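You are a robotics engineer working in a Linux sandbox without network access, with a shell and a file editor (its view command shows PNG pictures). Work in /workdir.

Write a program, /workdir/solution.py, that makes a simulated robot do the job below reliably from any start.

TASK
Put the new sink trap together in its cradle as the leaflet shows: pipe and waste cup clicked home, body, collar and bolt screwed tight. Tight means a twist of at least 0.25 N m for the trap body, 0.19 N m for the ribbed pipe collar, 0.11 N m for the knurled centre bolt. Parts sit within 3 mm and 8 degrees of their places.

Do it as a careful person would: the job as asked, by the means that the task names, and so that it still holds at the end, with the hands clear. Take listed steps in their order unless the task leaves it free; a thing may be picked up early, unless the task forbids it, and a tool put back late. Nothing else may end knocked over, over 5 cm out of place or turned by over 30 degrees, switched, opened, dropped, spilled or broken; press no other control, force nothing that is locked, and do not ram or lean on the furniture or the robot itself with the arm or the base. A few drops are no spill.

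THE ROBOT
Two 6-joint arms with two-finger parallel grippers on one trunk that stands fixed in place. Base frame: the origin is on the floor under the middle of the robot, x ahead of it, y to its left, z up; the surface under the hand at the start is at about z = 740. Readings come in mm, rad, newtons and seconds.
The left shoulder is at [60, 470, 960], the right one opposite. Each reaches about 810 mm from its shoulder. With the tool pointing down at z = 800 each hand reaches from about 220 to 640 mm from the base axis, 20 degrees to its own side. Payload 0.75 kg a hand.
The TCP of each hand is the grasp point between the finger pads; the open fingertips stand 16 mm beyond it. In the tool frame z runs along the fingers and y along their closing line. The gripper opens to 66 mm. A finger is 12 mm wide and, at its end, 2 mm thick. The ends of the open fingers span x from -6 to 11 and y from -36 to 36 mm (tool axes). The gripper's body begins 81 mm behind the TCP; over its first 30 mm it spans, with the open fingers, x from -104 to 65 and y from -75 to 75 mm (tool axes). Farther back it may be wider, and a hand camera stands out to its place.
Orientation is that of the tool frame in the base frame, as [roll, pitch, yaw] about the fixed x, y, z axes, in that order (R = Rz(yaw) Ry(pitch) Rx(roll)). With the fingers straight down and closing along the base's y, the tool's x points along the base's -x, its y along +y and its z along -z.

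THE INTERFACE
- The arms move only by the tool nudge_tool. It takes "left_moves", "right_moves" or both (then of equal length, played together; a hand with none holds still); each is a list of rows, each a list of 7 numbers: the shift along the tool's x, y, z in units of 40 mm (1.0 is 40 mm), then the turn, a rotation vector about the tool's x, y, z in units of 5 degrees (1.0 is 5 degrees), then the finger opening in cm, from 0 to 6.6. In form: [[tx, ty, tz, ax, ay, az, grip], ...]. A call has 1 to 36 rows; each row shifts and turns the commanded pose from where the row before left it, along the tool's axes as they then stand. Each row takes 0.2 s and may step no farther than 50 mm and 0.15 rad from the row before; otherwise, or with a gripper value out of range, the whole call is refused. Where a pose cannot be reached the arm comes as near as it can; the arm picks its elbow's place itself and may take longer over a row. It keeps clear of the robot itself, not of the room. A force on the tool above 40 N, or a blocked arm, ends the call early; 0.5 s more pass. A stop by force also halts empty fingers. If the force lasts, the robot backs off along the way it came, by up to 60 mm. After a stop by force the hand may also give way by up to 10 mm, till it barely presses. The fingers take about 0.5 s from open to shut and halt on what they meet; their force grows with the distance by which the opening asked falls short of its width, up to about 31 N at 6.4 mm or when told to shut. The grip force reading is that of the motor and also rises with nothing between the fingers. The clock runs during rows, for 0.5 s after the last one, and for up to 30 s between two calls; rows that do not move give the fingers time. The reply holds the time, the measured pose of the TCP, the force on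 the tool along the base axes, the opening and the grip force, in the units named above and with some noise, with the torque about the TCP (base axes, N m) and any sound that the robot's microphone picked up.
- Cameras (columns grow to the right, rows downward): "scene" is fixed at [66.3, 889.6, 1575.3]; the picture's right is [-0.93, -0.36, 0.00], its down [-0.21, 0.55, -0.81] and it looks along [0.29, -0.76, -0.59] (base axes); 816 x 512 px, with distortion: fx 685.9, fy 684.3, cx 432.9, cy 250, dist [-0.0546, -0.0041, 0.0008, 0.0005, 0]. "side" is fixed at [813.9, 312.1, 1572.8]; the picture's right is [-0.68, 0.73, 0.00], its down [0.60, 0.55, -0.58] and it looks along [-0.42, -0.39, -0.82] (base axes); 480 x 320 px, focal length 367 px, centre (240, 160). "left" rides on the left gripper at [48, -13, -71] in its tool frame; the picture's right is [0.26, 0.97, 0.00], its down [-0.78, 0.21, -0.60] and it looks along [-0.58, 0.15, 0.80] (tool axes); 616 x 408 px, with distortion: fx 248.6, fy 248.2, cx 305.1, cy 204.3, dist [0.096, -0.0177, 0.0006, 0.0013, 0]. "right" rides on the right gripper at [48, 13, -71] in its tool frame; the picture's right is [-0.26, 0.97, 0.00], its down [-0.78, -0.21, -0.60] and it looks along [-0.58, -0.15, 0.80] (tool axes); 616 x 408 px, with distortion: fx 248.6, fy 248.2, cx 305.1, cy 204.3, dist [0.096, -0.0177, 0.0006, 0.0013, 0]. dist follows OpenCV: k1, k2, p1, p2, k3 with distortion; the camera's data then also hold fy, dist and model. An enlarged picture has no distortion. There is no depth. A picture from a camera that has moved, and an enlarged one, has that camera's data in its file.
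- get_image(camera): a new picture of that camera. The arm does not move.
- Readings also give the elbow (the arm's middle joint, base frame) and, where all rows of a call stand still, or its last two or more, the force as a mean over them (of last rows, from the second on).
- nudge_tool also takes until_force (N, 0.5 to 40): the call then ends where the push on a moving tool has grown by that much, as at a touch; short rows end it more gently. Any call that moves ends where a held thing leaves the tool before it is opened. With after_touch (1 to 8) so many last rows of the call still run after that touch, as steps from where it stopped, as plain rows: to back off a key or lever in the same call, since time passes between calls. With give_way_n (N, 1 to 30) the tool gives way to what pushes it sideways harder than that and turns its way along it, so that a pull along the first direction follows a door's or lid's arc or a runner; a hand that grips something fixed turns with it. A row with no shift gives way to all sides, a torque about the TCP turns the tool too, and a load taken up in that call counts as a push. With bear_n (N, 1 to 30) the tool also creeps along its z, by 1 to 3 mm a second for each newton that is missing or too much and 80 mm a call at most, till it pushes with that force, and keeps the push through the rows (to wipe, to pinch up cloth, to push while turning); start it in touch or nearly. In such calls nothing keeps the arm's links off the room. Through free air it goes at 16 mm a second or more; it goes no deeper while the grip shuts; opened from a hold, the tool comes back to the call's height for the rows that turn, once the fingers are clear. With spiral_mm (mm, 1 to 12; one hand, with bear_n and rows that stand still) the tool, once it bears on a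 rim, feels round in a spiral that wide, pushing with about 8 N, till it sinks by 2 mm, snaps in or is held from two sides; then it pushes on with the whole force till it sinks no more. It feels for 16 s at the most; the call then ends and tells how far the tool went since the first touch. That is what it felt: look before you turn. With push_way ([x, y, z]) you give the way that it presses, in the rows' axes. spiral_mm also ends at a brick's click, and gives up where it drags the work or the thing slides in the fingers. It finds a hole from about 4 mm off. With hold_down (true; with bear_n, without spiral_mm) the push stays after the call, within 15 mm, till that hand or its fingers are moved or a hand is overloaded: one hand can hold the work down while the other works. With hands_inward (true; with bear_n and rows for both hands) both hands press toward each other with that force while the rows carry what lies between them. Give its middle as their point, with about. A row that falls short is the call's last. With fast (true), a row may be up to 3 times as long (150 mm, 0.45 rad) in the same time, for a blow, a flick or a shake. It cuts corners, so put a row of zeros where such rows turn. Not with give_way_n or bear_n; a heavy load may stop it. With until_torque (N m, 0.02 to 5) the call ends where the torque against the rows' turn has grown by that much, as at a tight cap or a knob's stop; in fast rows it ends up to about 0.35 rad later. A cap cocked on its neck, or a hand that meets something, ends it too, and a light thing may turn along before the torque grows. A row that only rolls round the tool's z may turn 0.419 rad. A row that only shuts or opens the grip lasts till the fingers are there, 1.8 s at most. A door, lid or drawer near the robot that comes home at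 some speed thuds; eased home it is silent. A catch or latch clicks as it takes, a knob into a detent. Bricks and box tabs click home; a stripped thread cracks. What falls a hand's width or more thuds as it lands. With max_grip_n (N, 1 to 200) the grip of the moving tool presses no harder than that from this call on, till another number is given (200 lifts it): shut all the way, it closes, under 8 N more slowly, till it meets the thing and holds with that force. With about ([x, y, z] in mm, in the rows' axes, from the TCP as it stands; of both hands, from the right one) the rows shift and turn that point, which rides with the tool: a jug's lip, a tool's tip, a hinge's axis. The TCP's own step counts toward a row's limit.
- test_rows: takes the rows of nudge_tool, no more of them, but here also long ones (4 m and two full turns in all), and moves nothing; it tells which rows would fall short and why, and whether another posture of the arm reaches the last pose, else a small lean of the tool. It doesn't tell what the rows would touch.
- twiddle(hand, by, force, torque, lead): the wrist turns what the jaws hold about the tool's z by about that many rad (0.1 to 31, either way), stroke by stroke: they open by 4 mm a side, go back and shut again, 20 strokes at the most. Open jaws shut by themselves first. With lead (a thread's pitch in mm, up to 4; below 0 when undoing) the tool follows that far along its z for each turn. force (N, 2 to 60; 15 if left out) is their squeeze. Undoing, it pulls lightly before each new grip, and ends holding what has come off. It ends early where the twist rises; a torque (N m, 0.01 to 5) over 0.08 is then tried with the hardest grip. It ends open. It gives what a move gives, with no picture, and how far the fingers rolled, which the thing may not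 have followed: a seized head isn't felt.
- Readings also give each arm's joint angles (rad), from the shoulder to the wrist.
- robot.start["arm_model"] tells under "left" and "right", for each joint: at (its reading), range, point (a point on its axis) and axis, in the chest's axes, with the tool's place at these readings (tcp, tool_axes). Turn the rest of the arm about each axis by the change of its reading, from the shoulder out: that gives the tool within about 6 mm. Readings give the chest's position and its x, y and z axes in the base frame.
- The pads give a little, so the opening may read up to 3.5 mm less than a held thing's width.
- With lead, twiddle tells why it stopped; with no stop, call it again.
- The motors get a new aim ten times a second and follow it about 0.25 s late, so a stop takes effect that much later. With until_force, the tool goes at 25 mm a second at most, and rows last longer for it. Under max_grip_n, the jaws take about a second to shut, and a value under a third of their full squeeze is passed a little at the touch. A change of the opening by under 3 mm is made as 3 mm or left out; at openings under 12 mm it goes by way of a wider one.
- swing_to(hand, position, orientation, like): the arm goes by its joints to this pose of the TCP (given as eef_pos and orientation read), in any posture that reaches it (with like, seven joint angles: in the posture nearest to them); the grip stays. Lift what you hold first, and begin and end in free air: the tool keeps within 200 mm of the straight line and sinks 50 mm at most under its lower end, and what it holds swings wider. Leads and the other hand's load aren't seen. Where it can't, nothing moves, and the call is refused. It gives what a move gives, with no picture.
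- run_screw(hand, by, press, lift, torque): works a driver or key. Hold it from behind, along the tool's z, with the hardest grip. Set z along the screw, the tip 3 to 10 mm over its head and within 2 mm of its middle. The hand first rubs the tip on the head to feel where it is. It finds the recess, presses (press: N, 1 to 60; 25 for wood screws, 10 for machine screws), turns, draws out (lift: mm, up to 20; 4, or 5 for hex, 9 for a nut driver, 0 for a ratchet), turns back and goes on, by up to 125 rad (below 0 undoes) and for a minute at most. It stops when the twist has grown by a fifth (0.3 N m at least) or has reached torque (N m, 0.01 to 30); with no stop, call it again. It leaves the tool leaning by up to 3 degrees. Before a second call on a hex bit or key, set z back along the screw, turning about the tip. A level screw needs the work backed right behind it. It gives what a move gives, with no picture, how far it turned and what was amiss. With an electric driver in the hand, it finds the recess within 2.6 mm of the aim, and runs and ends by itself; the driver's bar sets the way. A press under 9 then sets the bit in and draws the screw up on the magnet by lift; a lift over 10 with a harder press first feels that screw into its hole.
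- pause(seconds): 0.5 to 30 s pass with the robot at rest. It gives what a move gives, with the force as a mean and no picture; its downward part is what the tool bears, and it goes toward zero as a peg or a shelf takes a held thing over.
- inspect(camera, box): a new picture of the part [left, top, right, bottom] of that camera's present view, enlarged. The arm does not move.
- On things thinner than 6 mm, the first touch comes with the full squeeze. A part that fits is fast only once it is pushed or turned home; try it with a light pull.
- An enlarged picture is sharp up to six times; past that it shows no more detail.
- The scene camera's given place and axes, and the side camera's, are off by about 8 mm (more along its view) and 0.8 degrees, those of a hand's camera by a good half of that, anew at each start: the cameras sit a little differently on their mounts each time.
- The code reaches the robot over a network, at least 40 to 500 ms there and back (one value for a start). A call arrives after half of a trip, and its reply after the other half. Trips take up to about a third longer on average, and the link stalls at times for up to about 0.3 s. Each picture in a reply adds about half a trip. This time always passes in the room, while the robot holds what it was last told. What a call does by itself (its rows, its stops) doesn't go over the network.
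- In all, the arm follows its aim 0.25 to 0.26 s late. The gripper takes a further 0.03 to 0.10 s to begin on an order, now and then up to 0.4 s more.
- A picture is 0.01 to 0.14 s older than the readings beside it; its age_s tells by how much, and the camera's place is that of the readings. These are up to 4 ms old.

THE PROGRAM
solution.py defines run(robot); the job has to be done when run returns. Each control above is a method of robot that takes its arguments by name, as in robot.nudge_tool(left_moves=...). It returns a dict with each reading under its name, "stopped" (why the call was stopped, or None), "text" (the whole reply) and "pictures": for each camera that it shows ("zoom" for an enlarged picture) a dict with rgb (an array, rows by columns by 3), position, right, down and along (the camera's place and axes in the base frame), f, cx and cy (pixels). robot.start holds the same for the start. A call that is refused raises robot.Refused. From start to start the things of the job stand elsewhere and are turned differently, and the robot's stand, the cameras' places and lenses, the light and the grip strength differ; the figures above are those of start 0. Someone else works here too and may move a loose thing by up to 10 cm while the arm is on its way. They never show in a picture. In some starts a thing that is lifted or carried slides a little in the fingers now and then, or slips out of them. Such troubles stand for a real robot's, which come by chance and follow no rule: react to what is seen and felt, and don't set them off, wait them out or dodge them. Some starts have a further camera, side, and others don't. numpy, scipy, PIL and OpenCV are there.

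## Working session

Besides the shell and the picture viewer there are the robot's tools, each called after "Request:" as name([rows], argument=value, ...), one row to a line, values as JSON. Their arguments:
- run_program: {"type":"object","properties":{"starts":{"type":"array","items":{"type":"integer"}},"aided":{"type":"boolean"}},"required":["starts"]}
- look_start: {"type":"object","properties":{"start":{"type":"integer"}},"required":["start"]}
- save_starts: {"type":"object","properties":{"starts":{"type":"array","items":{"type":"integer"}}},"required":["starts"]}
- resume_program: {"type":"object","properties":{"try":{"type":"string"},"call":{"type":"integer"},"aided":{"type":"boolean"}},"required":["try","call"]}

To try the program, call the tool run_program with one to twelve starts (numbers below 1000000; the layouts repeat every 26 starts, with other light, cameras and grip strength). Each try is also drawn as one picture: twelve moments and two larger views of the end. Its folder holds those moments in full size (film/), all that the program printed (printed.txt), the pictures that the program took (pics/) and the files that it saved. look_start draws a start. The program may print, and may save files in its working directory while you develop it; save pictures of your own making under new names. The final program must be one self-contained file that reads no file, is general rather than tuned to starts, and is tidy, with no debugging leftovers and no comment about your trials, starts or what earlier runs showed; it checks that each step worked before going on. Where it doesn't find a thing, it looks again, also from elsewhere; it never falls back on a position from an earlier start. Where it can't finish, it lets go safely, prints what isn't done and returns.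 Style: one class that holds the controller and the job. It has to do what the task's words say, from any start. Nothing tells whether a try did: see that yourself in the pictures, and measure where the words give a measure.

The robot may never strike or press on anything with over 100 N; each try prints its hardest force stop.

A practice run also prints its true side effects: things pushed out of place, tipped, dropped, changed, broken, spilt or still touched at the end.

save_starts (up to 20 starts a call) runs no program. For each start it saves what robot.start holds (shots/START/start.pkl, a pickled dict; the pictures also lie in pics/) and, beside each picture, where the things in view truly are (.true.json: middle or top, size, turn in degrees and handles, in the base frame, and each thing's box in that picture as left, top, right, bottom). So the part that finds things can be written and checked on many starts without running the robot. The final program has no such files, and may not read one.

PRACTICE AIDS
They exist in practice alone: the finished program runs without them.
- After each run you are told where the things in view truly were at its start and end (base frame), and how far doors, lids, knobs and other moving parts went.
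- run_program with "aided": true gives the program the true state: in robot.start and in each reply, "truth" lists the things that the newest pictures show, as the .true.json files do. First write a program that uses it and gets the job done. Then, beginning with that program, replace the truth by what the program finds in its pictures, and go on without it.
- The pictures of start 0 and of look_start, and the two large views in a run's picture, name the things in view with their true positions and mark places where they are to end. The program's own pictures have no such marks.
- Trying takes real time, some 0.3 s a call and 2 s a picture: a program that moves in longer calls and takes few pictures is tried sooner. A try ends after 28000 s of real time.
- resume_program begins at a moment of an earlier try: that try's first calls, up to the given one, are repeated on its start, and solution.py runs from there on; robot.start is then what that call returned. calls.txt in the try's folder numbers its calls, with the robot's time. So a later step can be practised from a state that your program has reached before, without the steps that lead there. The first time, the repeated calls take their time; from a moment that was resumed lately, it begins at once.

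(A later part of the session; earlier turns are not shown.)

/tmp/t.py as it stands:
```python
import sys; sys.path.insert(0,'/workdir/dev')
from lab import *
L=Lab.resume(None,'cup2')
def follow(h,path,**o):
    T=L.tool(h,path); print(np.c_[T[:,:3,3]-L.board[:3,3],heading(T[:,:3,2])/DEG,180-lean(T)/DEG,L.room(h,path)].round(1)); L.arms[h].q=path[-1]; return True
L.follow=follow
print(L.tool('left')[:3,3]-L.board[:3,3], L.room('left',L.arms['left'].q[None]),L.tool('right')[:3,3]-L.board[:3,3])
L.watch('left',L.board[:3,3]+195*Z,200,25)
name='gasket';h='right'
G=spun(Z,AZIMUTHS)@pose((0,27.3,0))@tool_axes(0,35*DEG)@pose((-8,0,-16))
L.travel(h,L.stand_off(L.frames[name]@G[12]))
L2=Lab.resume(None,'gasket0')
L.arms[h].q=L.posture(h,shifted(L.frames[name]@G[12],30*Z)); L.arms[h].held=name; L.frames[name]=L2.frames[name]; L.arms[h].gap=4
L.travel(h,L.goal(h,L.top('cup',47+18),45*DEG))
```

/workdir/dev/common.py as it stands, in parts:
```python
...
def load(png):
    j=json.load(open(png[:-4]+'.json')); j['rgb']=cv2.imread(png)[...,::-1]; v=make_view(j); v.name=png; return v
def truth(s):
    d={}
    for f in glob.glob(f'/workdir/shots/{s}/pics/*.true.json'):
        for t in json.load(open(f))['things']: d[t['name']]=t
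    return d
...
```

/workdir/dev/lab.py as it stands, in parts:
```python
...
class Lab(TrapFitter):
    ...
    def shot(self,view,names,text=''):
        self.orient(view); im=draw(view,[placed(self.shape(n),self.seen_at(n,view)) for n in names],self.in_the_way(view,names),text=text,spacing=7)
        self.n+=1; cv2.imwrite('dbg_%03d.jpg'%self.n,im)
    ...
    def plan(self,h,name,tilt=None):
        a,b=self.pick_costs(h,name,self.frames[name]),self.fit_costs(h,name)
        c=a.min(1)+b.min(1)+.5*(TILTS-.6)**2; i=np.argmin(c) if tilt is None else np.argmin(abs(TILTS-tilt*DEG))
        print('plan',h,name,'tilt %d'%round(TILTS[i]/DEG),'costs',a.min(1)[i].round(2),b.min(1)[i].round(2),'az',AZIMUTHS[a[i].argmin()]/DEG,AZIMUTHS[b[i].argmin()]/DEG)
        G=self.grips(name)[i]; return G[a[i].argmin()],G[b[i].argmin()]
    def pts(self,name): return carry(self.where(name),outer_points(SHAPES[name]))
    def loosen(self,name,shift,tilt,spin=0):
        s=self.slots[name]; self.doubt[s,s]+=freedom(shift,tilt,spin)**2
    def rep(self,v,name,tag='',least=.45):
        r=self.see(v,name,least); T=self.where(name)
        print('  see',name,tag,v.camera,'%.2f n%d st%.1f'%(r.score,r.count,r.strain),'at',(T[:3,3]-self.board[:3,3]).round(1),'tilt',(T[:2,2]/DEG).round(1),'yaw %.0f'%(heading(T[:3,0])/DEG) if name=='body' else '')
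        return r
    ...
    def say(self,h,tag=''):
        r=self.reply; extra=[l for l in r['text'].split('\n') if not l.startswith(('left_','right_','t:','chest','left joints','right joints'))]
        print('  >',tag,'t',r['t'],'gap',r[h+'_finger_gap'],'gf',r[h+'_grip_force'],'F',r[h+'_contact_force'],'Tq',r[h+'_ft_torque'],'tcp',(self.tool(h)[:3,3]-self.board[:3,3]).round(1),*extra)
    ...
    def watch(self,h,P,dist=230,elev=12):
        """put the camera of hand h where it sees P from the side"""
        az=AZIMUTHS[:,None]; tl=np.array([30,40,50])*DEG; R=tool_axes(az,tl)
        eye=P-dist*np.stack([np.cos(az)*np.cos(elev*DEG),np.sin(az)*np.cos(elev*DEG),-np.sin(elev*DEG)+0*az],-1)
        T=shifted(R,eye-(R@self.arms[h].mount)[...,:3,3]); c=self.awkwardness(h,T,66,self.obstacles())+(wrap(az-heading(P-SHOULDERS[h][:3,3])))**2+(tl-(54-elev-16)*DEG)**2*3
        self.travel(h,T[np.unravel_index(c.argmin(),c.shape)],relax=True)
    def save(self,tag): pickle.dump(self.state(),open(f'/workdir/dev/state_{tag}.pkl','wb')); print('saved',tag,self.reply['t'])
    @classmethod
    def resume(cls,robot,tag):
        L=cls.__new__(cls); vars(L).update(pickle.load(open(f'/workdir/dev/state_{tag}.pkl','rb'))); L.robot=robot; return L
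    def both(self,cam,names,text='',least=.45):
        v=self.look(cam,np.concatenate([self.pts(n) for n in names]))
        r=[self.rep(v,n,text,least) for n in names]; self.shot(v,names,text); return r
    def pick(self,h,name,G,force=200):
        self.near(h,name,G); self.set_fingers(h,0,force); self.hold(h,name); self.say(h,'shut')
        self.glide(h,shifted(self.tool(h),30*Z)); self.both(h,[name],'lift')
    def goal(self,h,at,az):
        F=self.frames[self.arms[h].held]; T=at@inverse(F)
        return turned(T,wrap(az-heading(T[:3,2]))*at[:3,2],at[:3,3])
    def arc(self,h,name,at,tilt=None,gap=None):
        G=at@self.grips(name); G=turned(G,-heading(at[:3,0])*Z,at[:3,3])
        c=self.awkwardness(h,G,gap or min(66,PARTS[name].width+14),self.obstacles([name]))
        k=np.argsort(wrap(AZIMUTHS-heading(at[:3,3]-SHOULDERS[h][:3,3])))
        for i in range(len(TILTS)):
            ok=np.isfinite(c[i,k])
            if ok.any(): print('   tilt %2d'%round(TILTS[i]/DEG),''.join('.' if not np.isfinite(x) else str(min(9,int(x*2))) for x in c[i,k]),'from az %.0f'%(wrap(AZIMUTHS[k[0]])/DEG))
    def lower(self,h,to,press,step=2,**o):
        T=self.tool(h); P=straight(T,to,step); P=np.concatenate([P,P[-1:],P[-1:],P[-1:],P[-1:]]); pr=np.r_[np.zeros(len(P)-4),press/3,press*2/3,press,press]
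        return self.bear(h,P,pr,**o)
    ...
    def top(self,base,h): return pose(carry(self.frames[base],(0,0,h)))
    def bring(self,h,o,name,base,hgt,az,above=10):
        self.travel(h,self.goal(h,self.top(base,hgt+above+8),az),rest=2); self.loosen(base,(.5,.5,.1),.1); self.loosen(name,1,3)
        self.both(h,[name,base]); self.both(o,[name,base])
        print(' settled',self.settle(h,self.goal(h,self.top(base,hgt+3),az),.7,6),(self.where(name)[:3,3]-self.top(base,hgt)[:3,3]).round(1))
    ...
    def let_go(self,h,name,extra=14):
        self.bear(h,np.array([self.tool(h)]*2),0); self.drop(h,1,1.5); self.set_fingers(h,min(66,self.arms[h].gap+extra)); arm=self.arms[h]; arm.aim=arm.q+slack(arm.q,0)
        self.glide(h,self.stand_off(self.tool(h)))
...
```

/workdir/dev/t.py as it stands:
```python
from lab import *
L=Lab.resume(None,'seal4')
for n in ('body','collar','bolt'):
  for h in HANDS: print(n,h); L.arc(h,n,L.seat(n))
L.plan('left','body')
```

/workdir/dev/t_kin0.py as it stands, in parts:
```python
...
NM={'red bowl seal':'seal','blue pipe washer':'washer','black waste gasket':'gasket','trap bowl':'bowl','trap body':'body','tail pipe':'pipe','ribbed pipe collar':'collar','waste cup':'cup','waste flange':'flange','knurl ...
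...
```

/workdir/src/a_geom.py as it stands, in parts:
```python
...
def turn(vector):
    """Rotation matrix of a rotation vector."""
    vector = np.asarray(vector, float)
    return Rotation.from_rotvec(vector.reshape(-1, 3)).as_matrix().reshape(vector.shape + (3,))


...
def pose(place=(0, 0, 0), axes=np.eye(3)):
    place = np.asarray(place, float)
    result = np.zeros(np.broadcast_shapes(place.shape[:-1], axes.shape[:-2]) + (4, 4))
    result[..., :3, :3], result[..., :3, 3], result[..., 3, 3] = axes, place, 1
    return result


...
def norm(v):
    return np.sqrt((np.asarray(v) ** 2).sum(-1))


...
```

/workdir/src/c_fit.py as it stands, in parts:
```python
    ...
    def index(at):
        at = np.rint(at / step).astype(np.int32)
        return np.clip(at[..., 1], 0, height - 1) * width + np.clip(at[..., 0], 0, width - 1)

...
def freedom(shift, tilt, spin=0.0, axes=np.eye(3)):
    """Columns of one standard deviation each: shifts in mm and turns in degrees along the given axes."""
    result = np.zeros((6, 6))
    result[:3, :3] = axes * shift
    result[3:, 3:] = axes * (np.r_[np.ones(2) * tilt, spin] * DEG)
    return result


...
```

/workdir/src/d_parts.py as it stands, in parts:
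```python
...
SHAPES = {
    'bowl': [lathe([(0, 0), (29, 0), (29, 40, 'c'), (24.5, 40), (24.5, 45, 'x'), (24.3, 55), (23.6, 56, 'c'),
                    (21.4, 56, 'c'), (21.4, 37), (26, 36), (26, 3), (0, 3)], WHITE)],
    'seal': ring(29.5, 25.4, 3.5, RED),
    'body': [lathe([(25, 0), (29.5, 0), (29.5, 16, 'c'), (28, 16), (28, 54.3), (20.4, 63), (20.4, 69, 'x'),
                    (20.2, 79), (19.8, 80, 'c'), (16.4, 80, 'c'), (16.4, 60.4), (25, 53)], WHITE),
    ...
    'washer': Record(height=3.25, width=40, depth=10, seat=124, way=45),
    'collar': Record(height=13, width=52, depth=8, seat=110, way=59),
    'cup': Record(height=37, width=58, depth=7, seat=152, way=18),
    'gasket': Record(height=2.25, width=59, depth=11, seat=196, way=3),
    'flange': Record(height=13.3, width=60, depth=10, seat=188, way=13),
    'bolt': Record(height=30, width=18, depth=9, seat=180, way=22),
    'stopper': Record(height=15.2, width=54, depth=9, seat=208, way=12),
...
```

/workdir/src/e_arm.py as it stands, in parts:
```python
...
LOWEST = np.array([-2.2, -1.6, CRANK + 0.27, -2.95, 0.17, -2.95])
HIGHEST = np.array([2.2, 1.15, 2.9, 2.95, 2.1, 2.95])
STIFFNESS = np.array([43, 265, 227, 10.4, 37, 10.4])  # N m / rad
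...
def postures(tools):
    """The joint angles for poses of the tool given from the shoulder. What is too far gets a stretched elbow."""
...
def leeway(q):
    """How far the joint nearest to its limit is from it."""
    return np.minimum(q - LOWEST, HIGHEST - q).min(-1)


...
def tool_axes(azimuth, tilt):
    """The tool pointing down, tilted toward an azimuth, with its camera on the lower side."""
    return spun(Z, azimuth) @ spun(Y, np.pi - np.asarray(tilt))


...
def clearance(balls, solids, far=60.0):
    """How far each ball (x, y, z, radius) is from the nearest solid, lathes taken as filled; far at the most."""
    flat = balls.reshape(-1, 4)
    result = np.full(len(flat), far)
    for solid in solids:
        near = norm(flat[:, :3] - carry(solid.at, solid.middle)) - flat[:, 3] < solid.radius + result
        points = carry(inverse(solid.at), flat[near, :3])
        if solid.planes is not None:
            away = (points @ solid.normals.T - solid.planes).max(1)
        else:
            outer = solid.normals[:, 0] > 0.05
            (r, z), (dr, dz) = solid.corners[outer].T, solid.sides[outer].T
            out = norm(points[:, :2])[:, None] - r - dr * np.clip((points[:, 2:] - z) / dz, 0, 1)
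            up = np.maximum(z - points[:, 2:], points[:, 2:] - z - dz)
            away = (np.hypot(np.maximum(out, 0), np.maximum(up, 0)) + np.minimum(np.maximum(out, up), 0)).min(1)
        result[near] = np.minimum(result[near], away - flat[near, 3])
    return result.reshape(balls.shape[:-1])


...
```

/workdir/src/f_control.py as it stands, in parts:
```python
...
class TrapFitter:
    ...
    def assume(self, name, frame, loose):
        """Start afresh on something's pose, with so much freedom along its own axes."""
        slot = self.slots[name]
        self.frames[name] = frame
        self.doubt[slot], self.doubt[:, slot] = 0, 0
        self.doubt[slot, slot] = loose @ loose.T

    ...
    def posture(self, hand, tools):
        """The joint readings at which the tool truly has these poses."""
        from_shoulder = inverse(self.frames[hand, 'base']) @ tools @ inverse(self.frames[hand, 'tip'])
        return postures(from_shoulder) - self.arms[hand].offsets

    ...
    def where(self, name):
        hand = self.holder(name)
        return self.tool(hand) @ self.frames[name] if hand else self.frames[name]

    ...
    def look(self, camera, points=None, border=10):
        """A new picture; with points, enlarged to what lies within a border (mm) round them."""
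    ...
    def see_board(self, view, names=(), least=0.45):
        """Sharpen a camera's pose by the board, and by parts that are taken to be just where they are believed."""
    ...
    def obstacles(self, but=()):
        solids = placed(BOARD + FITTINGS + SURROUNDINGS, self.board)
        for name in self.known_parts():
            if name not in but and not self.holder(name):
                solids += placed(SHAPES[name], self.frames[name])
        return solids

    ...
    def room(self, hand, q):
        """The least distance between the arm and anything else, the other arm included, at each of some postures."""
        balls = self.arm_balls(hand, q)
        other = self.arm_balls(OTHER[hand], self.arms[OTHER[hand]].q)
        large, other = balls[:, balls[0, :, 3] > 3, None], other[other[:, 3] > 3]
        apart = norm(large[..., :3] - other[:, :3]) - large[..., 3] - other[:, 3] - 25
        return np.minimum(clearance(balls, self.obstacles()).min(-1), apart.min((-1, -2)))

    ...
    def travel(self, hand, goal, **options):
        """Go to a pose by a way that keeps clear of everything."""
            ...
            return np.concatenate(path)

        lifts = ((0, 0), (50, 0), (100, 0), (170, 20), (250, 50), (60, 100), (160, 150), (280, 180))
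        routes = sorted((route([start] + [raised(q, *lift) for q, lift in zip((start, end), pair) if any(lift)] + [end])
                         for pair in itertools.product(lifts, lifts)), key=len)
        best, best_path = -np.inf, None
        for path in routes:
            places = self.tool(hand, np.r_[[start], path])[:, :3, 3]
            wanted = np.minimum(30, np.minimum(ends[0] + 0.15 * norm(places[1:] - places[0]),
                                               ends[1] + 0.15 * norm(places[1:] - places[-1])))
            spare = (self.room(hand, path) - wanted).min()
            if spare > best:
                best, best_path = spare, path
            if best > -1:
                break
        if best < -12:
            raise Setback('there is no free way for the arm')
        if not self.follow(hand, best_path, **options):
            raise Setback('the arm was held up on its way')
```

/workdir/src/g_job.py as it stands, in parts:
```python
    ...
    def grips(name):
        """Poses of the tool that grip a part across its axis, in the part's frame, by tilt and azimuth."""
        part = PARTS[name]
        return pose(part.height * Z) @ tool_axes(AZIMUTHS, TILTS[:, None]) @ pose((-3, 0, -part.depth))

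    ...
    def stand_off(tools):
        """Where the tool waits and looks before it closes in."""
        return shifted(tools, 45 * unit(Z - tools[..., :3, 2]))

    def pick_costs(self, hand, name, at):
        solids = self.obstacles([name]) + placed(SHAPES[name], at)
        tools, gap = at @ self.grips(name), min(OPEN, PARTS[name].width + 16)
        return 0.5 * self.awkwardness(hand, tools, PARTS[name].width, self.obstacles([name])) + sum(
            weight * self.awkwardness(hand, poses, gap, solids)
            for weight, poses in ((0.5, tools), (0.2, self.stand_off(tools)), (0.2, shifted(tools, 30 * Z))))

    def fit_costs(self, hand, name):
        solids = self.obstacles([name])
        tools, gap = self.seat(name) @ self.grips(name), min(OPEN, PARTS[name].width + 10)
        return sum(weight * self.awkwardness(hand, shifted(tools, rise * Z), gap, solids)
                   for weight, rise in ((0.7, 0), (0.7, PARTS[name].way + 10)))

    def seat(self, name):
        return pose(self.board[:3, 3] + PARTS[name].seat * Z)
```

View /tmp/s.jpg

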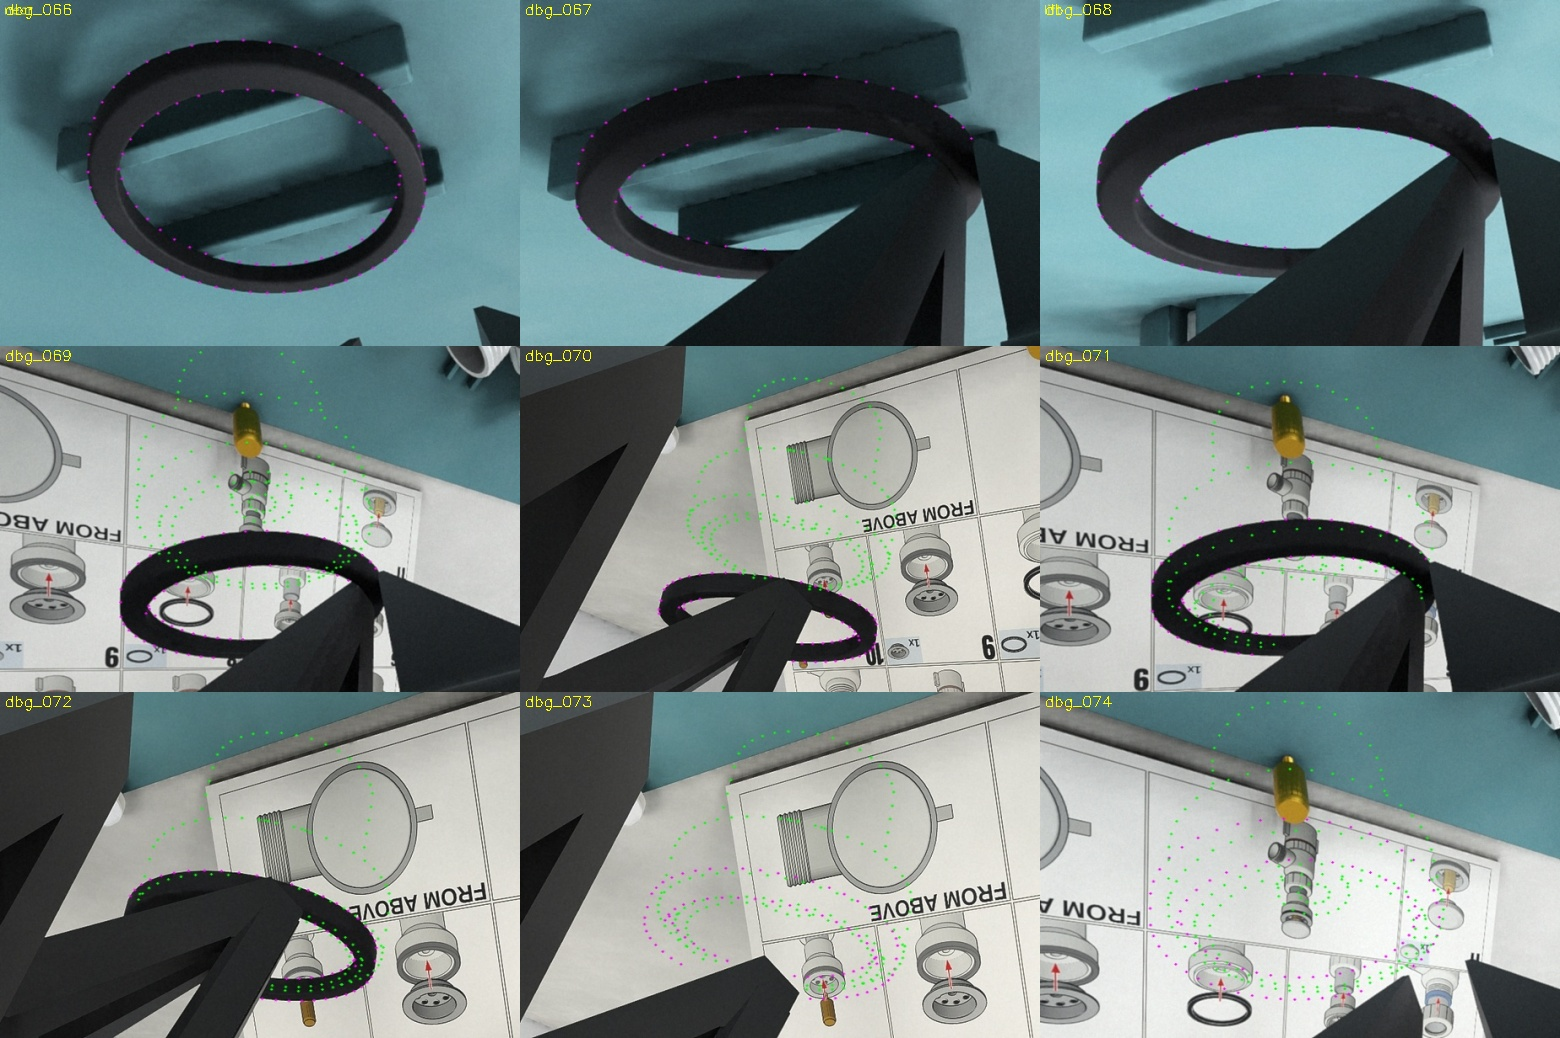

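```bash
cd /workdir; python - <<'E'
s=open('src/f_control.py').read()
s=s.replace('''        """The least distance between the arm and anything else, the other arm included, at each of some postures."""''','''        """How far each of the arm's balls is from the things, and lastly the arm from the other, at some postures."""''')
s=s.replace("return np.minimum(clearance(balls, self.obstacles()).min(-1), apart.min((-1, -2)))","return np.c_[clearance(balls, self.obstacles()), apart.min((-1, -2))]")
s=s.replace("""            wanted = np.minimum(30, np.minimum(ends[0] + 0.15 * norm(places[1:] - places[0]),
                                               ends[1] + 0.15 * norm(places[1:] - places[-1])))
""","""            wanted = np.minimum(30, np.minimum(ends[0] + 0.2 * norm(places[1:] - places[0])[:, None],
                                               ends[1] + 0.2 * norm(places[1:] - places[-1])[:, None]))
""").replace("if best < -12:","if best < -6:")
open('src/f_control.py','w').write(s)
E
sed -i 's/L.room(h,path)\]/L.room(h,path)[:,:-1].min(1),L.room(h,path)[:,-1]]/; s/,200,25)/,250,22)/; s/^print(L.tool.*//' /tmp/t.py; python /tmp/t.py | tail -28; sed -i 's/,200,25)/,250,22)/' solution.py
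```

```text
 [-155.6 -184.5   79.7   89.9   33.3   47.3  214.8]
 [-156.5 -187.8   74.6   90.1   34.2   42.7  220.9]
 [-157.3 -191.2   69.6   90.    35.    38.4  227.3]]
[[-155.3 -172.4   82.1   90.6   36.7   54.4  211.2]
 [-154.7 -169.1  107.3   91.3   37.9   60.   208.1]
 [-155.3 -167.5  132.2   92.    38.9   60.   207.6]
 [-157.1 -167.7  156.5   92.5   39.4   60.   208.6]
 [-160.  -169.6  180.2   93.    39.6   60.   212.3]
 [-163.8 -173.   203.2   93.3   39.5   60.   216.2]
 [-168.4 -178.   225.4   93.3   39.1   60.   221.2]
 [-173.8 -184.5  246.9   93.    38.4   60.   226.4]
 [-179.9 -192.3  267.6   92.4   37.5   60.   234.1]
 [-186.6 -201.4  287.5   91.5   36.3   60.   244.1]
 [-193.8 -211.8  306.7   90.    35.    60.   255.9]
 [-176.  -200.3  305.1   87.5   33.5   60.   235.9]
 [-158.5 -187.9  302.9   84.5   32.1   60.   216.3]
 [-141.6 -174.5  300.1   81.2   31.    60.   197.2]
 [-125.3 -160.3  296.6   77.6   30.2   60.   178.7]
 [-109.8 -145.2  292.6   73.8   29.7   60.   160.9]
 [ -95.1 -129.3  288.    69.8   29.4   60.   143.7]
 [ -81.5 -112.7  282.9   65.8   29.5   60.   127.4]
 [ -68.9  -95.4  277.2   61.9   29.8   60.   111.8]
 [ -57.5  -77.6  271.1   58.2   30.4   60.    97.1]
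 [ -47.4  -59.4  264.4   54.8   31.3   50.5   83.2]
 [ -38.5  -40.8  257.3   51.8   32.5   39.    70. ]
 [ -31.1  -21.9  249.9   49.1   33.8   31.9   57.7]
 [ -25.1   -2.9  242.    46.9   35.4   24.6   45.9]
 [ -20.6   16.2  233.8   45.    37.1   17.6   27.5]]
```

Request:
resume_program(try="035_start0", call=416)

```text
start 0: the program ran to its end; ended at 689 s after 33 calls; force stops 0; side effects: none; picture: runs/037_start0/film.png
truly, at the start (base frame, mm): red bowl seal middle [400.0, 135.0, 761.0], turned -90.0 degrees; blue pipe washer middle [535.0, 155.0, 762.0], turned -90.0 degrees; black waste gasket middle [395.0, -180.0, 761.0], turned -90.0 degrees; waste flange middle [432.0, -384.0, 752.0], turned 83.0 degrees; domed stopper middle [621.0, -272.0, 761.0], turned 25.0 degrees; trap body middle [351.0, 257.0, 790.0], turned 91.0 degrees; tail pipe middle [581.0, 76.0, 797.0], turned -137.0 degrees; ribbed pipe collar middle [489.0, -90.0, 761.0], turned -108.0 degrees; waste cup middle [511.0, 87.0, 773.0], turned -76.0 degrees; knurled centre bolt middle [635.0, 23.0, 770.0], turned -77.0 degrees; trap bowl middle [525.0, -5.0, 778.0], turned -90.0 degrees; teal trap board middle [480.0, -5.0, 755.0], turned -90.0 degrees
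truly, at the end (base frame, mm): red bowl seal middle [525.0, -6.0, 792.0], turned -137.0 degrees; blue pipe washer middle [526.0, -5.0, 877.0], turned -122.0 degrees; black waste gasket middle [524.0, -5.0, 948.0], turned -138.0 degrees; waste flange middle [432.0, -384.0, 752.0], turned 82.0 degrees; domed stopper middle [621.0, -272.0, 761.0], turned 25.0 degrees; trap body middle [524.0, 9.0, 834.0], turned 97.0 degrees; tail pipe middle [525.0, -5.0, 872.0], turned -127.0 degrees; ribbed pipe collar middle [525.0, -5.0, 874.0], turned -103.0 degrees; waste cup middle [525.0, -5.0, 925.0], turned -49.0 degrees; knurled centre bolt middle [635.0, 23.0, 770.0], turned -77.0 degrees; trap bowl middle [525.0, -5.0, 778.0], turned -91.0 degrees; teal trap board middle [480.0, -5.0, 755.0], turned -90.0 degrees; leaflet middle [762.0, -7.0, 873.0], turned -91.0 degrees
[inf inf inf inf inf inf inf inf inf inf 1.4 0.9 0.7 0.8 inf inf 1.2 inf inf inf inf inf inf inf inf inf inf inf inf inf inf inf inf inf 2.1 1.5 1.3 1.3 inf
 inf 1.4 inf inf inf inf inf inf inf]
  see gasket near right 0.55 n242 st1.2 at [-129.7 -175.8    9. ] tilt [-0. -0.] 
  > shut t 664.8 gap 3.5 gf 31.1 F [1.7, -0.8, 2.9] Tq [0.04, 0.08, 0.04] tcp [-157.8 -178.1   27.2]
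  see gasket  right 0.52 n144 st1.3 at [-130.2 -175.5   10. ] tilt [-2.4 -0.1] 
  see gasket lift right 0.37 n144 st0.0 at [-129.6 -177.4   38.8] tilt [-2.5  0.4] 
[-27.62   0.07   0.67]
  >  t 666.6 gap 3.5 gf 31.0 F [0.2, -0.7, -2.8] Tq [-0.05, -0.07, -0.08] tcp [-157.2 -179.8   56. ]
  see gasket  right 0.84 n150 st0.9 at [ -1.9  -0.3 214.2] tilt [2.7 2. ] 
  see cup  right 0.74 n426 st0.3 at [ -0.2  -1.4 151.1] tilt [ 0.1 -0.2] 
  see gasket  left 0.92 n163 st1.2 at [ -1.6  -0.5 214.2] tilt [2.9 2.2] 
  see cup  left 0.78 n393 st3.2 at [ -0.2  -1.6 151.1] tilt [ 0.1 -0.2] 
 settled True [-0.2 -0.4  3. ]
[-27.61   0.64   1.09]
  >  t 679.7 gap 3.5 gf 31.1 F [0.6, 0.6, 1.8] Tq [-0.07, 0.0, -0.02] tcp [-20.3  15.9 219.8]
saved gasket0 679.7
  > in 197.0 t 681.8 gap 3.5 gf 30.7 F [2.0, 4.3, 10.7] Tq [-0.04, 0.06, 0.02] tcp [-19.3  17.  215.6]
  see gasket  right 0.79 n122 st0.3 at [  0.7  -0.9 197.2] tilt [-0.3 -0.5] 
  see cup  right 0.57 n260 st29.3 at [ -0.1  -1.5 151.2] tilt [ 0.1 -0.1] 
  see gasket  left 0.84 n120 st17.3 at [  0.9  -1.1 196.8] tilt [-0.4 -0.4] 
  see cup  left 0.49 n256 st52.0 at [ -0.2  -1.4 151.2] tilt [ 0.1 -0.1] 
  >  t 684.9 gap 12.5 gf 0.1 F [-2.2, -2.2, 0.2] Tq [0.12, -0.06, 0.04] tcp [-20.8  17.9 216.7]
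  see gasket  left 0.93 n172 st1.5 at [ -0.6  -1.5 195.4] tilt [-0.  -0.1] 
  see cup  left 0.75 n275 st2.1 at [  0.   -1.4 151.2] tilt [ 0.1 -0.1] 
  see gasket  right 0.81 n181 st10.4 at [ -0.6  -1.7 195.1] tilt [-0.1 -0.2] 
  see cup  right 0.73 n289 st6.8 at [  0.1  -1.3 151.2] tilt [ 0.1 -0.2] 
saved gasket1 688.8
```

```bash
cd /workdir; tail -1 runs/037_start0/calls.txt; cat > solution.py <<'E'
import sys; sys.path.insert(0,'/workdir/dev')
from lab import *
def run(robot):
    L=Lab.resume(robot,'gasket1'); name='flange'; h,o='right','left'
    L.arms[h].opening=66
    F=pose((432,-384,745),turn(16*DEG*X)); L.assume(name,F,freedom(3,8))
    for az in (20,70):
        L.travel(h,L.stand_off(pose((432,-384,780))@tool_axes(az*DEG,25*DEG)),rest=2)
        v=L.look(h,L.pts(name),15); L.see_board(v); L.rep(v,name); L.shot(v,[name])
    G,G2=L.plan(h,name); L.pick(h,name,G); L.say(h); az=45*DEG
    if L.arms[h].gap<50: return
    L.bring(h,o,name,'cup',48.5,az); L.save('flange0')
    L.lower(h,L.goal(h,L.top('cup',42),az),0); L.say(h,'in %.1f'%(L.where(name)[2,3]-750))
    L.lower(h,L.goal(h,L.top('cup',36),az),1); L.say(h,'in %.1f'%(L.where(name)[2,3]-750)); L.loosen(name,1,2); L.both(o,[name,'cup'])
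    L.let_go(h,name); L.loosen(name,1,2); L.both(o,['cup',name]); L.both(h,['cup',name]); L.save('flange1')
E
```

```text
449 689.1 s inspect
```

Request:
resume_program(try="037_start0", call=449)

```text
start 0: the program ran to its end; ended at 739 s after 28 calls; force stops 0; side effects: none; picture: runs/038_start0/film.png
truly, at the start (base frame, mm): red bowl seal middle [400.0, 135.0, 761.0], turned -90.0 degrees; blue pipe washer middle [535.0, 155.0, 762.0], turned -90.0 degrees; black waste gasket middle [395.0, -180.0, 761.0], turned -90.0 degrees; waste flange middle [432.0, -384.0, 752.0], turned 83.0 degrees; domed stopper middle [621.0, -272.0, 761.0], turned 25.0 degrees; trap body middle [351.0, 257.0, 790.0], turned 91.0 degrees; tail pipe middle [581.0, 76.0, 797.0], turned -137.0 degrees; ribbed pipe collar middle [489.0, -90.0, 761.0], turned -108.0 degrees; waste cup middle [511.0, 87.0, 773.0], turned -76.0 degrees; knurled centre bolt middle [635.0, 23.0, 770.0], turned -77.0 degrees; trap bowl middle [525.0, -5.0, 778.0], turned -90.0 degrees; teal trap board middle [480.0, -5.0, 755.0], turned -90.0 degrees
truly, at the end (base frame, mm): red bowl seal middle [525.0, -6.0, 792.0], turned -136.0 degrees; black waste gasket middle [526.0, -5.0, 948.0], turned -137.0 degrees; waste flange middle [526.0, -5.0, 945.0], turned -150.0 degrees; domed stopper middle [621.0, -272.0, 761.0], turned 25.0 degrees; trap body middle [523.0, 10.0, 834.0], turned 98.0 degrees; tail pipe middle [525.0, -5.0, 872.0], turned -126.0 degrees; ribbed pipe collar middle [525.0, -5.0, 874.0], turned -103.0 degrees; waste cup middle [525.0, -5.0, 925.0], turned -48.0 degrees; knurled centre bolt middle [635.0, 23.0, 770.0], turned -77.0 degrees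; trap bowl middle [525.0, -5.0, 778.0], turned -91.0 degrees; teal trap board middle [480.0, -5.0, 755.0], turned -90.0 degrees; leaflet middle [762.0, -7.0, 873.0], turned -91.0 degrees
  see flange  right 0.71 n306 st0.4 at [ -93.6 -380.7   -4.9] tilt [ -0.3 -15.4] 
  see flange  right 0.79 n298 st21.8 at [ -93.5 -380.8   -2.6] tilt [ -0.4 -15.1] 
plan right flange tilt 35 costs 0.88 0.76 az 277.5 45.0
  see flange near right 0.60 n316 st2.8 at [ -94.3 -380.7   -2.6] tilt [ -0.3 -14.9] 
  > shut t 712.9 gap 58.3 gf 31.2 F [-0.2, 0.1, 3.9] Tq [-0.04, 0.08, -0.05] tcp [ -96.2 -383.7   19.5]
  see flange lift right 0.48 n302 st1.5 at [ -94.  -381.    27.2] tilt [  0.2 -14.5] 
  >  t 714.4 gap 58.3 gf 31.2 F [0.2, -0.5, -2.1] Tq [0.05, -0.09, 0.06] tcp [ -94.6 -383.    49.3]
  see flange  right 0.57 n302 st0.0 at [ -1.   -3.7 215.3] tilt [0.4 0.3] 
  see cup  right 0.79 n250 st0.9 at [ -0.4  -1.2 151.1] tilt [ 0.  -0.1] 
  see flange  left 0.48 n206 st4.1 at [ -0.7  -3.9 214.6] tilt [0.3 0.6] 
  see cup  left 0.69 n296 st1.6 at [ -0.3  -1.2 151.1] tilt [ 0.  -0.1] 
 settled False [-0.6  0.1  1.8]
saved flange0 728.7
  > in 196.1 t 731.3 gap 58.3 gf 30.4 F [3.1, 2.7, 3.7] Tq [-0.15, -0.05, -0.01] tcp [ -2.2  -2.7 218.2]
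  > in 195.6 t 733.7 gap 58.3 gf 30.5 F [3.5, 3.3, 10.1] Tq [-0.22, -0.08, -0.01] tcp [ -1.   -3.6 217.7]
  see flange  left 0.65 n145 st0.4 at [  2.2  -0.3 195.2] tilt [-1.  -0.8] 
  see cup  left 0.14 n215 st2.3 at [ -0.3  -1.2 151.1] tilt [ 0.  -0.1] 
  see cup  left 0.57 n239 st3.2 at [ -0.3  -1.1 151.1] tilt [ 0.  -0.1] 
  see flange  left 0.64 n258 st35.3 at [  0.3  -1.2 188.1] tilt [ 0.1 -0. ] 
  see cup  right 0.73 n82 st0.8 at [  0.1  -1.1 151.4] tilt [ 0.  -0.1] 
  see flange  right 0.75 n282 st0.9 at [  0.5  -1.5 187.9] tilt [-0.  -0.1] 
saved flange1 738.1
```

```bash
cd /workdir; tail -1 runs/038_start0/calls.txt; cat > solution.py <<'E'
import sys; sys.path.insert(0,'/workdir/dev')
from lab import *
def run(robot):
    L=Lab.resume(robot,'flange1'); name='bolt'; h,o='left','right'
    PARTS[name].height=32
    L.watch(o,L.board[:3,3]+195*Z,230,35)
    L.arc(h,name,L.seat(name))
    G,G2=L.plan(h,name); L.pick(h,name,G); L.say(h); az=-45*DEG
    if L.arms[h].gap<10: return
    L.bring(h,o,name,'flange',2.6,az); L.save('bolt0'); L.loosen(name,.5,1); L.both(h,[name,'flange']); L.both(o,[name,'flange'])
    L.lower(h,L.goal(h,L.top('flange',-1),az),0); L.say(h,'in %.1f'%(L.where(name)[2,3]-750))
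    L.lower(h,L.goal(h,L.top('flange',-4),az),2); L.say(h,'in %.1f'%(L.where(name)[2,3]-750)); L.loosen(name,1,2); L.both(o,[name,'flange']); L.both(h,[name,'flange'])
    L.save('bolt1')
E
```

```text
477 738.5 s inspect
```

Request:
resume_program(try="038_start0", call=477)

```text
start 0: the program crashed; ended at 745 s after 3 calls; force stops 0; side effects: none; picture: runs/039_start0/film.png
truly, at the start (base frame, mm): red bowl seal middle [400.0, 135.0, 761.0], turned -90.0 degrees; blue pipe washer middle [535.0, 155.0, 762.0], turned -90.0 degrees; black waste gasket middle [395.0, -180.0, 761.0], turned -90.0 degrees; waste flange middle [432.0, -384.0, 752.0], turned 83.0 degrees; domed stopper middle [621.0, -272.0, 761.0], turned 25.0 degrees; trap body middle [351.0, 257.0, 790.0], turned 91.0 degrees; tail pipe middle [581.0, 76.0, 797.0], turned -137.0 degrees; ribbed pipe collar middle [489.0, -90.0, 761.0], turned -108.0 degrees; waste cup middle [511.0, 87.0, 773.0], turned -76.0 degrees; knurled centre bolt middle [635.0, 23.0, 770.0], turned -77.0 degrees; trap bowl middle [525.0, -5.0, 778.0], turned -90.0 degrees; teal trap board middle [480.0, -5.0, 755.0], turned -90.0 degrees
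truly, at the end (base frame, mm): red bowl seal middle [525.0, -5.0, 792.0], turned -136.0 degrees; black waste gasket middle [526.0, -5.0, 948.0], turned -138.0 degrees; waste flange middle [525.0, -4.0, 945.0], turned -149.0 degrees; domed stopper middle [621.0, -272.0, 761.0], turned 25.0 degrees; trap body middle [524.0, 10.0, 834.0], turned 98.0 degrees; tail pipe middle [525.0, -5.0, 872.0], turned -126.0 degrees; ribbed pipe collar middle [525.0, -5.0, 874.0], turned -103.0 degrees; waste cup middle [525.0, -5.0, 925.0], turned -48.0 degrees; knurled centre bolt middle [635.0, 23.0, 770.0], turned -77.0 degrees; trap bowl middle [525.0, -5.0, 778.0], turned -91.0 degrees; teal trap board middle [480.0, -5.0, 755.0], turned -90.0 degrees; leaflet middle [762.0, -7.0, 873.0], turned -91.0 degrees
   tilt 50 ..................3222222222223................. from az 135
   tilt 55 .................622222232222226................ from az 135
   tilt 60 .................522223454322225................ from az 135
   tilt 65 .................4222235.5322234................ from az 135
plan left bolt tilt 0 costs inf inf az 0.0 0.0
  see bolt near left 0.00 n0 st0.0 at [110.  28.   0.] tilt [0. 0.] 
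Traceback (most recent call last):
  File "solution.py", line 8, in run
    G,G2=L.plan(h,name); L.pick(h,name,G); L.say(h); az=-45*DEG
                         ~~~~~~^^^^^^^^^^
  File "/workdir/dev/lab.py", line 71, in pick
    self.near(h,name,G); self.set_fingers(h,0,force); self.hold(h,name); self.say(h,'shut')
    ~~~~~~~~~^^^^^^^^^^
  File "/workdir/dev/lab.py", line 48, in near
    T=self.frames[name]@G; self.glide(h,T,8,rest=2); self.settle(h,T,1.2)
                           ~~~~~~~~~~^^^^^^^^^^^^^^
  File "/tmp/all_src_1000.py", line 940, in glide
    raise Setback('a pose is out of reach')
common.Setback: a pose is out of reach
```

```bash
cd /workdir; cat > /tmp/t.py <<'E'
import sys; sys.path.insert(0,'/workdir/dev')
from lab import *
L=Lab.resume(None,'flange1')
for name in ('bolt','stopper'):
  for h in HANDS:
    print(name,h); print(L.pick_costs(h,name,L.frames[name]).min(1).round(1)); print(L.fit_costs(h,name).min(1).round(1))
    G=L.frames[name]@L.grips(name); print(leeway(L.posture(h,G)).max(1).round(2))
    G=L.seat(name)@L.grips(name); print(leeway(L.posture(h,G)).max(1).round(2))
E
python /tmp/t.py
```

```text
bolt left
[inf inf inf inf inf inf inf inf inf inf inf inf inf inf]
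[inf inf inf inf inf inf inf inf inf inf inf inf inf inf]
[-0.26 -0.26 -0.26 -0.26 -0.26 -0.26 -0.26 -0.26 -0.24 -0.06 -0.01  0.01  0.01  0.01]
[-0.26 -0.26 -0.26 -0.26 -0.26 -0.26  0.04  0.31  0.44  0.49  0.47  0.47  0.46  0.46]
bolt right
[inf inf inf inf inf inf inf inf inf inf inf inf inf inf]
[inf inf inf inf inf inf inf inf inf inf inf inf inf inf]
[-0.27 -0.27 -0.27 -0.27 -0.27 -0.27 -0.27 -0.27 -0.27 -0.27 -0.19 -0.11 -0.09 -0.08]
[-0.27 -0.27 -0.27 -0.27 -0.27 -0.09  0.25  0.44  0.5   0.49  0.48  0.5   0.5   0.48]
stopper left
[inf inf inf inf inf inf inf inf inf inf inf inf inf inf]
[inf inf inf inf inf inf inf 0.9 0.2 0.1 0.2 0.2 0.3 0.4]
[-0.26 -0.26 -0.26 -0.26 -0.26 -0.26 -0.26 -0.26 -0.26 -0.26 -0.27 -0.29 -0.3  -0.32]
[-0.26 -0.26 -0.26 -0.26 -0.26 -0.26 -0.07  0.26  0.44  0.5   0.48  0.49  0.47  0.48]
stopper right
[4.4 2.  1.2 0.8 0.7 0.6 0.7 0.7 0.8 0.9 1.  1.1 inf inf]
[inf inf inf inf inf inf 1.5 0.3 0.1 0.1 0.2 0.2 0.3 0.4]
[0.   0.08 0.17 0.24 0.29 0.33 0.33 0.32 0.32 0.32 0.31 0.32 0.31 0.27]
[-0.27 -0.27 -0.27 -0.27 -0.27 -0.27  0.19  0.4   0.5   0.53  0.5   0.51  0.51  0.49]
```

```bash
cd /workdir; python - <<'E'
import pickle
s=pickle.load(open('shots/0/start.pkl','rb'))
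for h in ('left','right'):
    m=s['arm_model'][h]; print(h, {k:v for k,v in m.items() if k!='joints'})
    for j in m['joints']: print(j)
E
python - <<'E'
import sys; sys.path.insert(0,'/workdir/dev')
from lab import *
for s in range(26):
    tr={NM.get(k,k):t for k,t in truth(s).items()}
    c=np.array(tr['teal trap board']['centre'][:2])+(45,0)
    out=[]
    for n in ('body','pipe','collar','cup','flange','bolt','stopper'):
        if n not in tr: out.append(n+' ?'); continue
        p=np.array(tr[n]['centre'][:2]); d=[norm(p-(60,470)),norm(p-(60,-470))]
        out.append('%s(%4d,%4d)%s%3d%s'%(n[:3],*(p-c),'LR'[np.argmin(d)],min(d),'t%d'%tr[n]['tilt'] if tr[n]['tilt']>3 else ''))
    print(s,c,'L%d R%d'%(norm(c-(60,470)),norm(c-(60,-470))),*out)
E
```

```text
left {'at': [0.93096, 0.42132, 0.0, 1.05907, 0.00017, 1.67464, 0.93009], 'range': [[-3.05433, 3.05433], [-1.81514, 1.22173], [0.0, 0.0], [0.03491, 3.10669], [-3.05433, 3.05433], [-1.8326, 2.19911], [-3.05433, 3.05433]], 'point': [[60.0, 470.0, -48.1], [60.0, 470.0, 0.0], [60.0, 470.0, 0.0], [165.7, 328.0, 249.4], [284.6, 168.2, 267.4], [344.1, 88.3, 276.5], [343.2, 89.4, 171.7]], 'axis': [[0.0, 0.0, -1.0], [0.8022, 0.5971, 0.0], [0.0, 0.0, 0.0], [0.8022, 0.5971, 0.0], [-0.5947, 0.7989, -0.0902], [0.8022, 0.5971, -0.0002], [0.0083, -0.0108, 0.9999]], 'slides': [False, False, False, False, False, False, False], 'tcp': [342.5, 90.5, 76.7], 'tool_axes': [[-1.0, 0.0, 0.0075], [0.0001, 0.9999, 0.0108], [-0.0075, 0.0108, -0.9999]]}
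0 [525.  -5.] L664 R657 bod(-174, 262)L360 pip(  56,  81)L653 col( -36, -85)R573 cup( -14,  92)L591 fla( -93,-379)R381t16 bol( 110,  28)L728 sto(  96,-267)R594
1 [525.  45.] L629 R693 bod( -13, 263)L480 pip(  96, 174)L614 col( -33, -94)R603 cup(-186, -54)R538 fla( -72,-365)R420t30 bol(  79, -71)R702 sto(  59,-271)R578
2 [525.  -5.] L664 R657 bod(-140, 303)L367 pip(   2,  97)L600 col( -16, -88)R586 cup(-199, -65)R480 fla(-217,-266)R317t25 bol(  83, -57)R683 sto(  52,-212)R575
3 [525.  -5.] L664 R657 bod( -62, 336)L426 pip(  39, 327)L525 col(-219,-225)R343t18 cup(-107,-269)R408 fla( -14,-239)R504 bol(  91, -10)R718 sto(  68,-297)R558
4 [475.  45.] L594 R661 bod(-106, 370)L313t15 pip(  97,  83)L615 col(-164, 250)L305 cup( -52,-337)R404 fla(  -6,-194)R519 bol(  95, 165)L572 sto(  88, -93)R656
5 [525.  -5.] L664 R657 bod(-167, 291)L350 pip(  67,  39)L687 col( -21,-190)R522 cup(-194,  -4)R534 fla( -76,-322)R414 bol(  89,-215)R607 sto(  68,-333)R549
6 [ 525. -105.] L739 R591 bod(-100, 416)L398t93 pip(  73, 224)L642 col(-184,  11)R469 cup(-141,-103)R416 fla( -68,-273)R407 bol(  90,-135)R600 sto(  88,  -1)R662
7 [ 475. -105.] L709 R552 bod(-182, 267)L386 pip(  71, 347)L536 col( -91,   9)R494 cup(  -8,-120)R475 fla(-114,-364)R301t29 bol(  76,   2)R613 sto(  69,-312)R486
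8 [525.  45.] L629 R693 bod(-179, 347)L296 pip(  80,  73)L648 col(-216,-198)R403t21 cup(-146,-320)R373 fla( -18,-326)R485 bol(  18,-171)R592 sto(  85,-148)R661
9 [525.  -5.] L664 R657 bod(-179, 314)L328 pip(   1,  95)L601 col(-215,  83)L464t22 cup(-150, -41)R528 fla(  -9,-364)R467t30 bol( 111,  75)L701 sto(  72,-115)R640
10 [525.  95.] L597 R731 bod(-191, 285)L288 pip(  95, 163)L598 col(-118,  44)L479 cup(-201, -43)L494 fla( -80,-328)R452 bol(  62, -88)L701 sto(  79,  44)L636
11 [525.  -5.] L664 R657 bod(-168, 276)L357 pip(  90, 151)L642 col(-184, -55)R497 cup( -47,-163)R515 fla(-217,-317)R288t25 bol(  55,  74)L656 sto(  80,-229)R593
12 [525.  95.] L597 R731 bod(-148,  30)L468 pip( 101,  14)L671 col(-217, 232)L286t20 cup(-209,-148)R489 fla( -77,-336)R450 bol(  98, 113)L620 sto(  11,-200)R599
13 [525.  95.] L597 R731 bod(-184, 279)L296 pip(  79,  26)L646 col( -23,-175)R589 cup(-209,-147)R490 fla(-124,-351)R402 bol(  72,-141)R684 sto(  75,-314)R595
14 [525. -55.] L701 R623 bod(-193, 317)L342 pip(  45, 239)L584 col( -94,  28)R577 cup(-121, 215)L463 fla(-200,-274)R300 bol(  94, -86)R648 sto(  69,-300)R546
15 [525.  -5.] L664 R657 bod( -29, 326)L460 pip(  88, 294)L581 col( -81, -52)R563 cup(-193, -73)R477 fla( -72,-332)R414 bol( 107,-109)R673 sto(  83,-316)R567
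16 [525.  -5.] L664 R657 bod( -72, 244)L455 pip(  37,  94)L630 col(-203, 118)L442 cup(-172, -17)R535 fla(-176,-271)R348 bol(  58, -96)R640 sto(  60,-170)R602
17 [ 475. -155.] L750 R521 bod( -41, 337)L472 pip(  79, 122)R659 col( -89,  61)R497 cup(-191, 234)L450 fla( -84,-381)R337t12 bol(  82,  53)R618 sto(  41,-176)R476
18 [525.  95.] L597 R731 bod(-163, 279)L316 pip(  60, 256)L538 col( -74, -86)L604 cup(-176, -51)L514 fla( -91,-324)R444 bol(  27,-185)R621 sto(   1,-294)R539
19 [525.  95.] L597 R731 bod(-189, 245)L305 pip(  61,  35)L626 col( -99, -17)L536 cup(  -5,-329)R517 fla(-122,-311)R426 bol(  51, -50)L668 sto(  97,-196)R672
20 [525.  45.] L629 R693 bod(-194, 256)L319 pip(  64, 158)L592 col( -47, 312)L433 cup( -85, -53)R598 fla( -98,-310)R420 bol(  73, -29)L703 sto(  10,-213)R562
21 [525. -55.] L701 R623 bod(  -9, 350)L488 pip(   6, 221)L560 col( -98,  15)R565 cup(-199, -48)R453 fla( -93,-329)R381 bol( 112, -76)R669 sto(  17, -97)R577
22 [525.  -5.] L664 R657 bod(-160, 309)L347 pip( 104, 272)L604 col(-215, 205)L367t22 cup(  -9,-254)R502 fla(-143, -69)R510 bol(   3,-326)R488 sto(  73,-126)R635
23 [525.  45.] L629 R693 bod( -92, 334)L383 pip(   7, 331)L481 col(   0, 240)L500 cup( -41,-396)R440t74 fla( -76,-251)R470 bol(  55,  31)L652 sto(  56,-295)R565
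24 [ 525. -105.] L739 R591 bod(-101, 340)L433 pip(  13, 341)L532 col(-221, 120)L516t17 cup(-100,  33)R540 fla( -16,-119)R511 bol(  80, -42)R633 sto( 101,-135)R610
25 [475.  95.] L559 R701 bod( -44, 341)L372 pip(  77, 251)L507 col( -16,-106)R608 cup( -14,  84)L495 fla( -49,-284)R461 bol(  78,-281)R568 sto(  68,-214)R597Traceback (most recent call last):
  File "<stdin>", line 5, in <module>
KeyError: 'joints'
```

```bash
cd /workdir; python - <<'E'
s=open('src/e_arm.py').read()
a=s.index("            outer = solid.normals[:, 0] > 0.05"); b=s.index("        result[near] = np.minimum")
s=s[:a]+"""            offsets = np.c_[norm(points[:, :2]), points[:, 2]][:, None] - solid.corners
            share = np.clip((offsets * solid.sides).sum(-1) / (solid.sides ** 2).sum(-1), 0, 1)
            below = offsets[..., 1] < 0
            leftward = offsets[..., 1] * solid.sides[:, 0] > offsets[..., 0] * solid.sides[:, 1]
            inside = ((below != np.roll(below, -1, 1)) & (leftward != below)).sum(1) % 2
            away = norm(offsets - share[..., None] * solid.sides).min(1) * (1 - 2 * inside)
"""+s[b:]
s=s.replace("from the nearest solid, lathes taken as filled; far at the most","from the nearest solid; far at the most").replace("HIGHEST = np.array([2.2, 1.15,","HIGHEST = np.array([2.2, 1.2,")
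open('src/e_arm.py','w').write(s)
s=open('src/d_parts.py').read()
s=s.replace("height=30, width=18","height=32, width=18").replace("seat=152, way=18","seat=151, way=18").replace("seat=196, way=3","seat=195, way=3").replace("seat=110, way=59","seat=112.4, way=57")
open('src/d_parts.py','w').write(s)
E
python - <<'E'
import sys; sys.path.insert(0,'/workdir/dev')
from lab import *
print(clearance(np.array([(0,0,5,0),(27,0,1,0),(27,0,5,0),(31,0,1,0),(20,0,1,0.)]),SHAPES['seal']))
print(clearance(np.array([(0,0,5,0),(1,0,30,0),(10,0,30,0),(0,0,45,0.)]),SHAPES['bolt']))
E
python /tmp/t.py
```

```text
[25.44 -1.    1.5   1.5   5.4 ]
[ 0. -1.  1.  5.]
bolt left
[inf inf inf inf inf inf inf inf inf inf inf inf inf inf]
[inf inf inf inf inf inf inf 1.  0.5 0.5 0.5 0.6 0.7 0.9]
[-0.26 -0.26 -0.26 -0.26 -0.26 -0.26 -0.26 -0.26 -0.22 -0.01  0.04  0.06  0.04  0.06]
[-0.26 -0.26 -0.26 -0.26 -0.26 -0.26  0.03  0.31  0.48  0.52  0.52  0.5   0.51  0.51]
bolt right
[inf inf inf inf inf inf inf inf inf inf inf inf inf inf]
[inf inf inf inf inf inf 1.5 0.5 0.4 0.5 0.5 0.6 0.7 0.9]
[-0.27 -0.27 -0.27 -0.27 -0.27 -0.27 -0.27 -0.27 -0.27 -0.27 -0.13 -0.06 -0.03 -0.05]
[-0.27 -0.27 -0.27 -0.27 -0.27 -0.12  0.24  0.43  0.55  0.54  0.53  0.54  0.5   0.5 ]
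stopper left
[inf inf inf inf inf inf inf inf inf inf inf inf inf inf]
[inf inf inf inf inf inf inf 0.8 0.2 0.1 0.2 0.2 0.3 0.3]
[-0.26 -0.26 -0.26 -0.26 -0.26 -0.26 -0.26 -0.26 -0.26 -0.26 -0.26 -0.26 -0.26 -0.27]
[-0.26 -0.26 -0.26 -0.26 -0.26 -0.26 -0.07  0.26  0.45  0.54  0.53  0.51  0.52  0.53]
stopper right
[3.6 1.7 0.9 0.7 0.5 0.5 0.6 0.6 0.7 0.8 0.9 1.  inf inf]
[inf inf inf inf inf inf 1.4 0.3 0.1 0.1 0.2 0.2 0.3 0.4]
[0.05 0.13 0.22 0.29 0.34 0.38 0.37 0.37 0.37 0.36 0.36 0.36 0.35 0.32]
[-0.27 -0.27 -0.27 -0.27 -0.27 -0.27  0.19  0.4   0.55  0.55  0.54  0.56  0.51  0.52]
```

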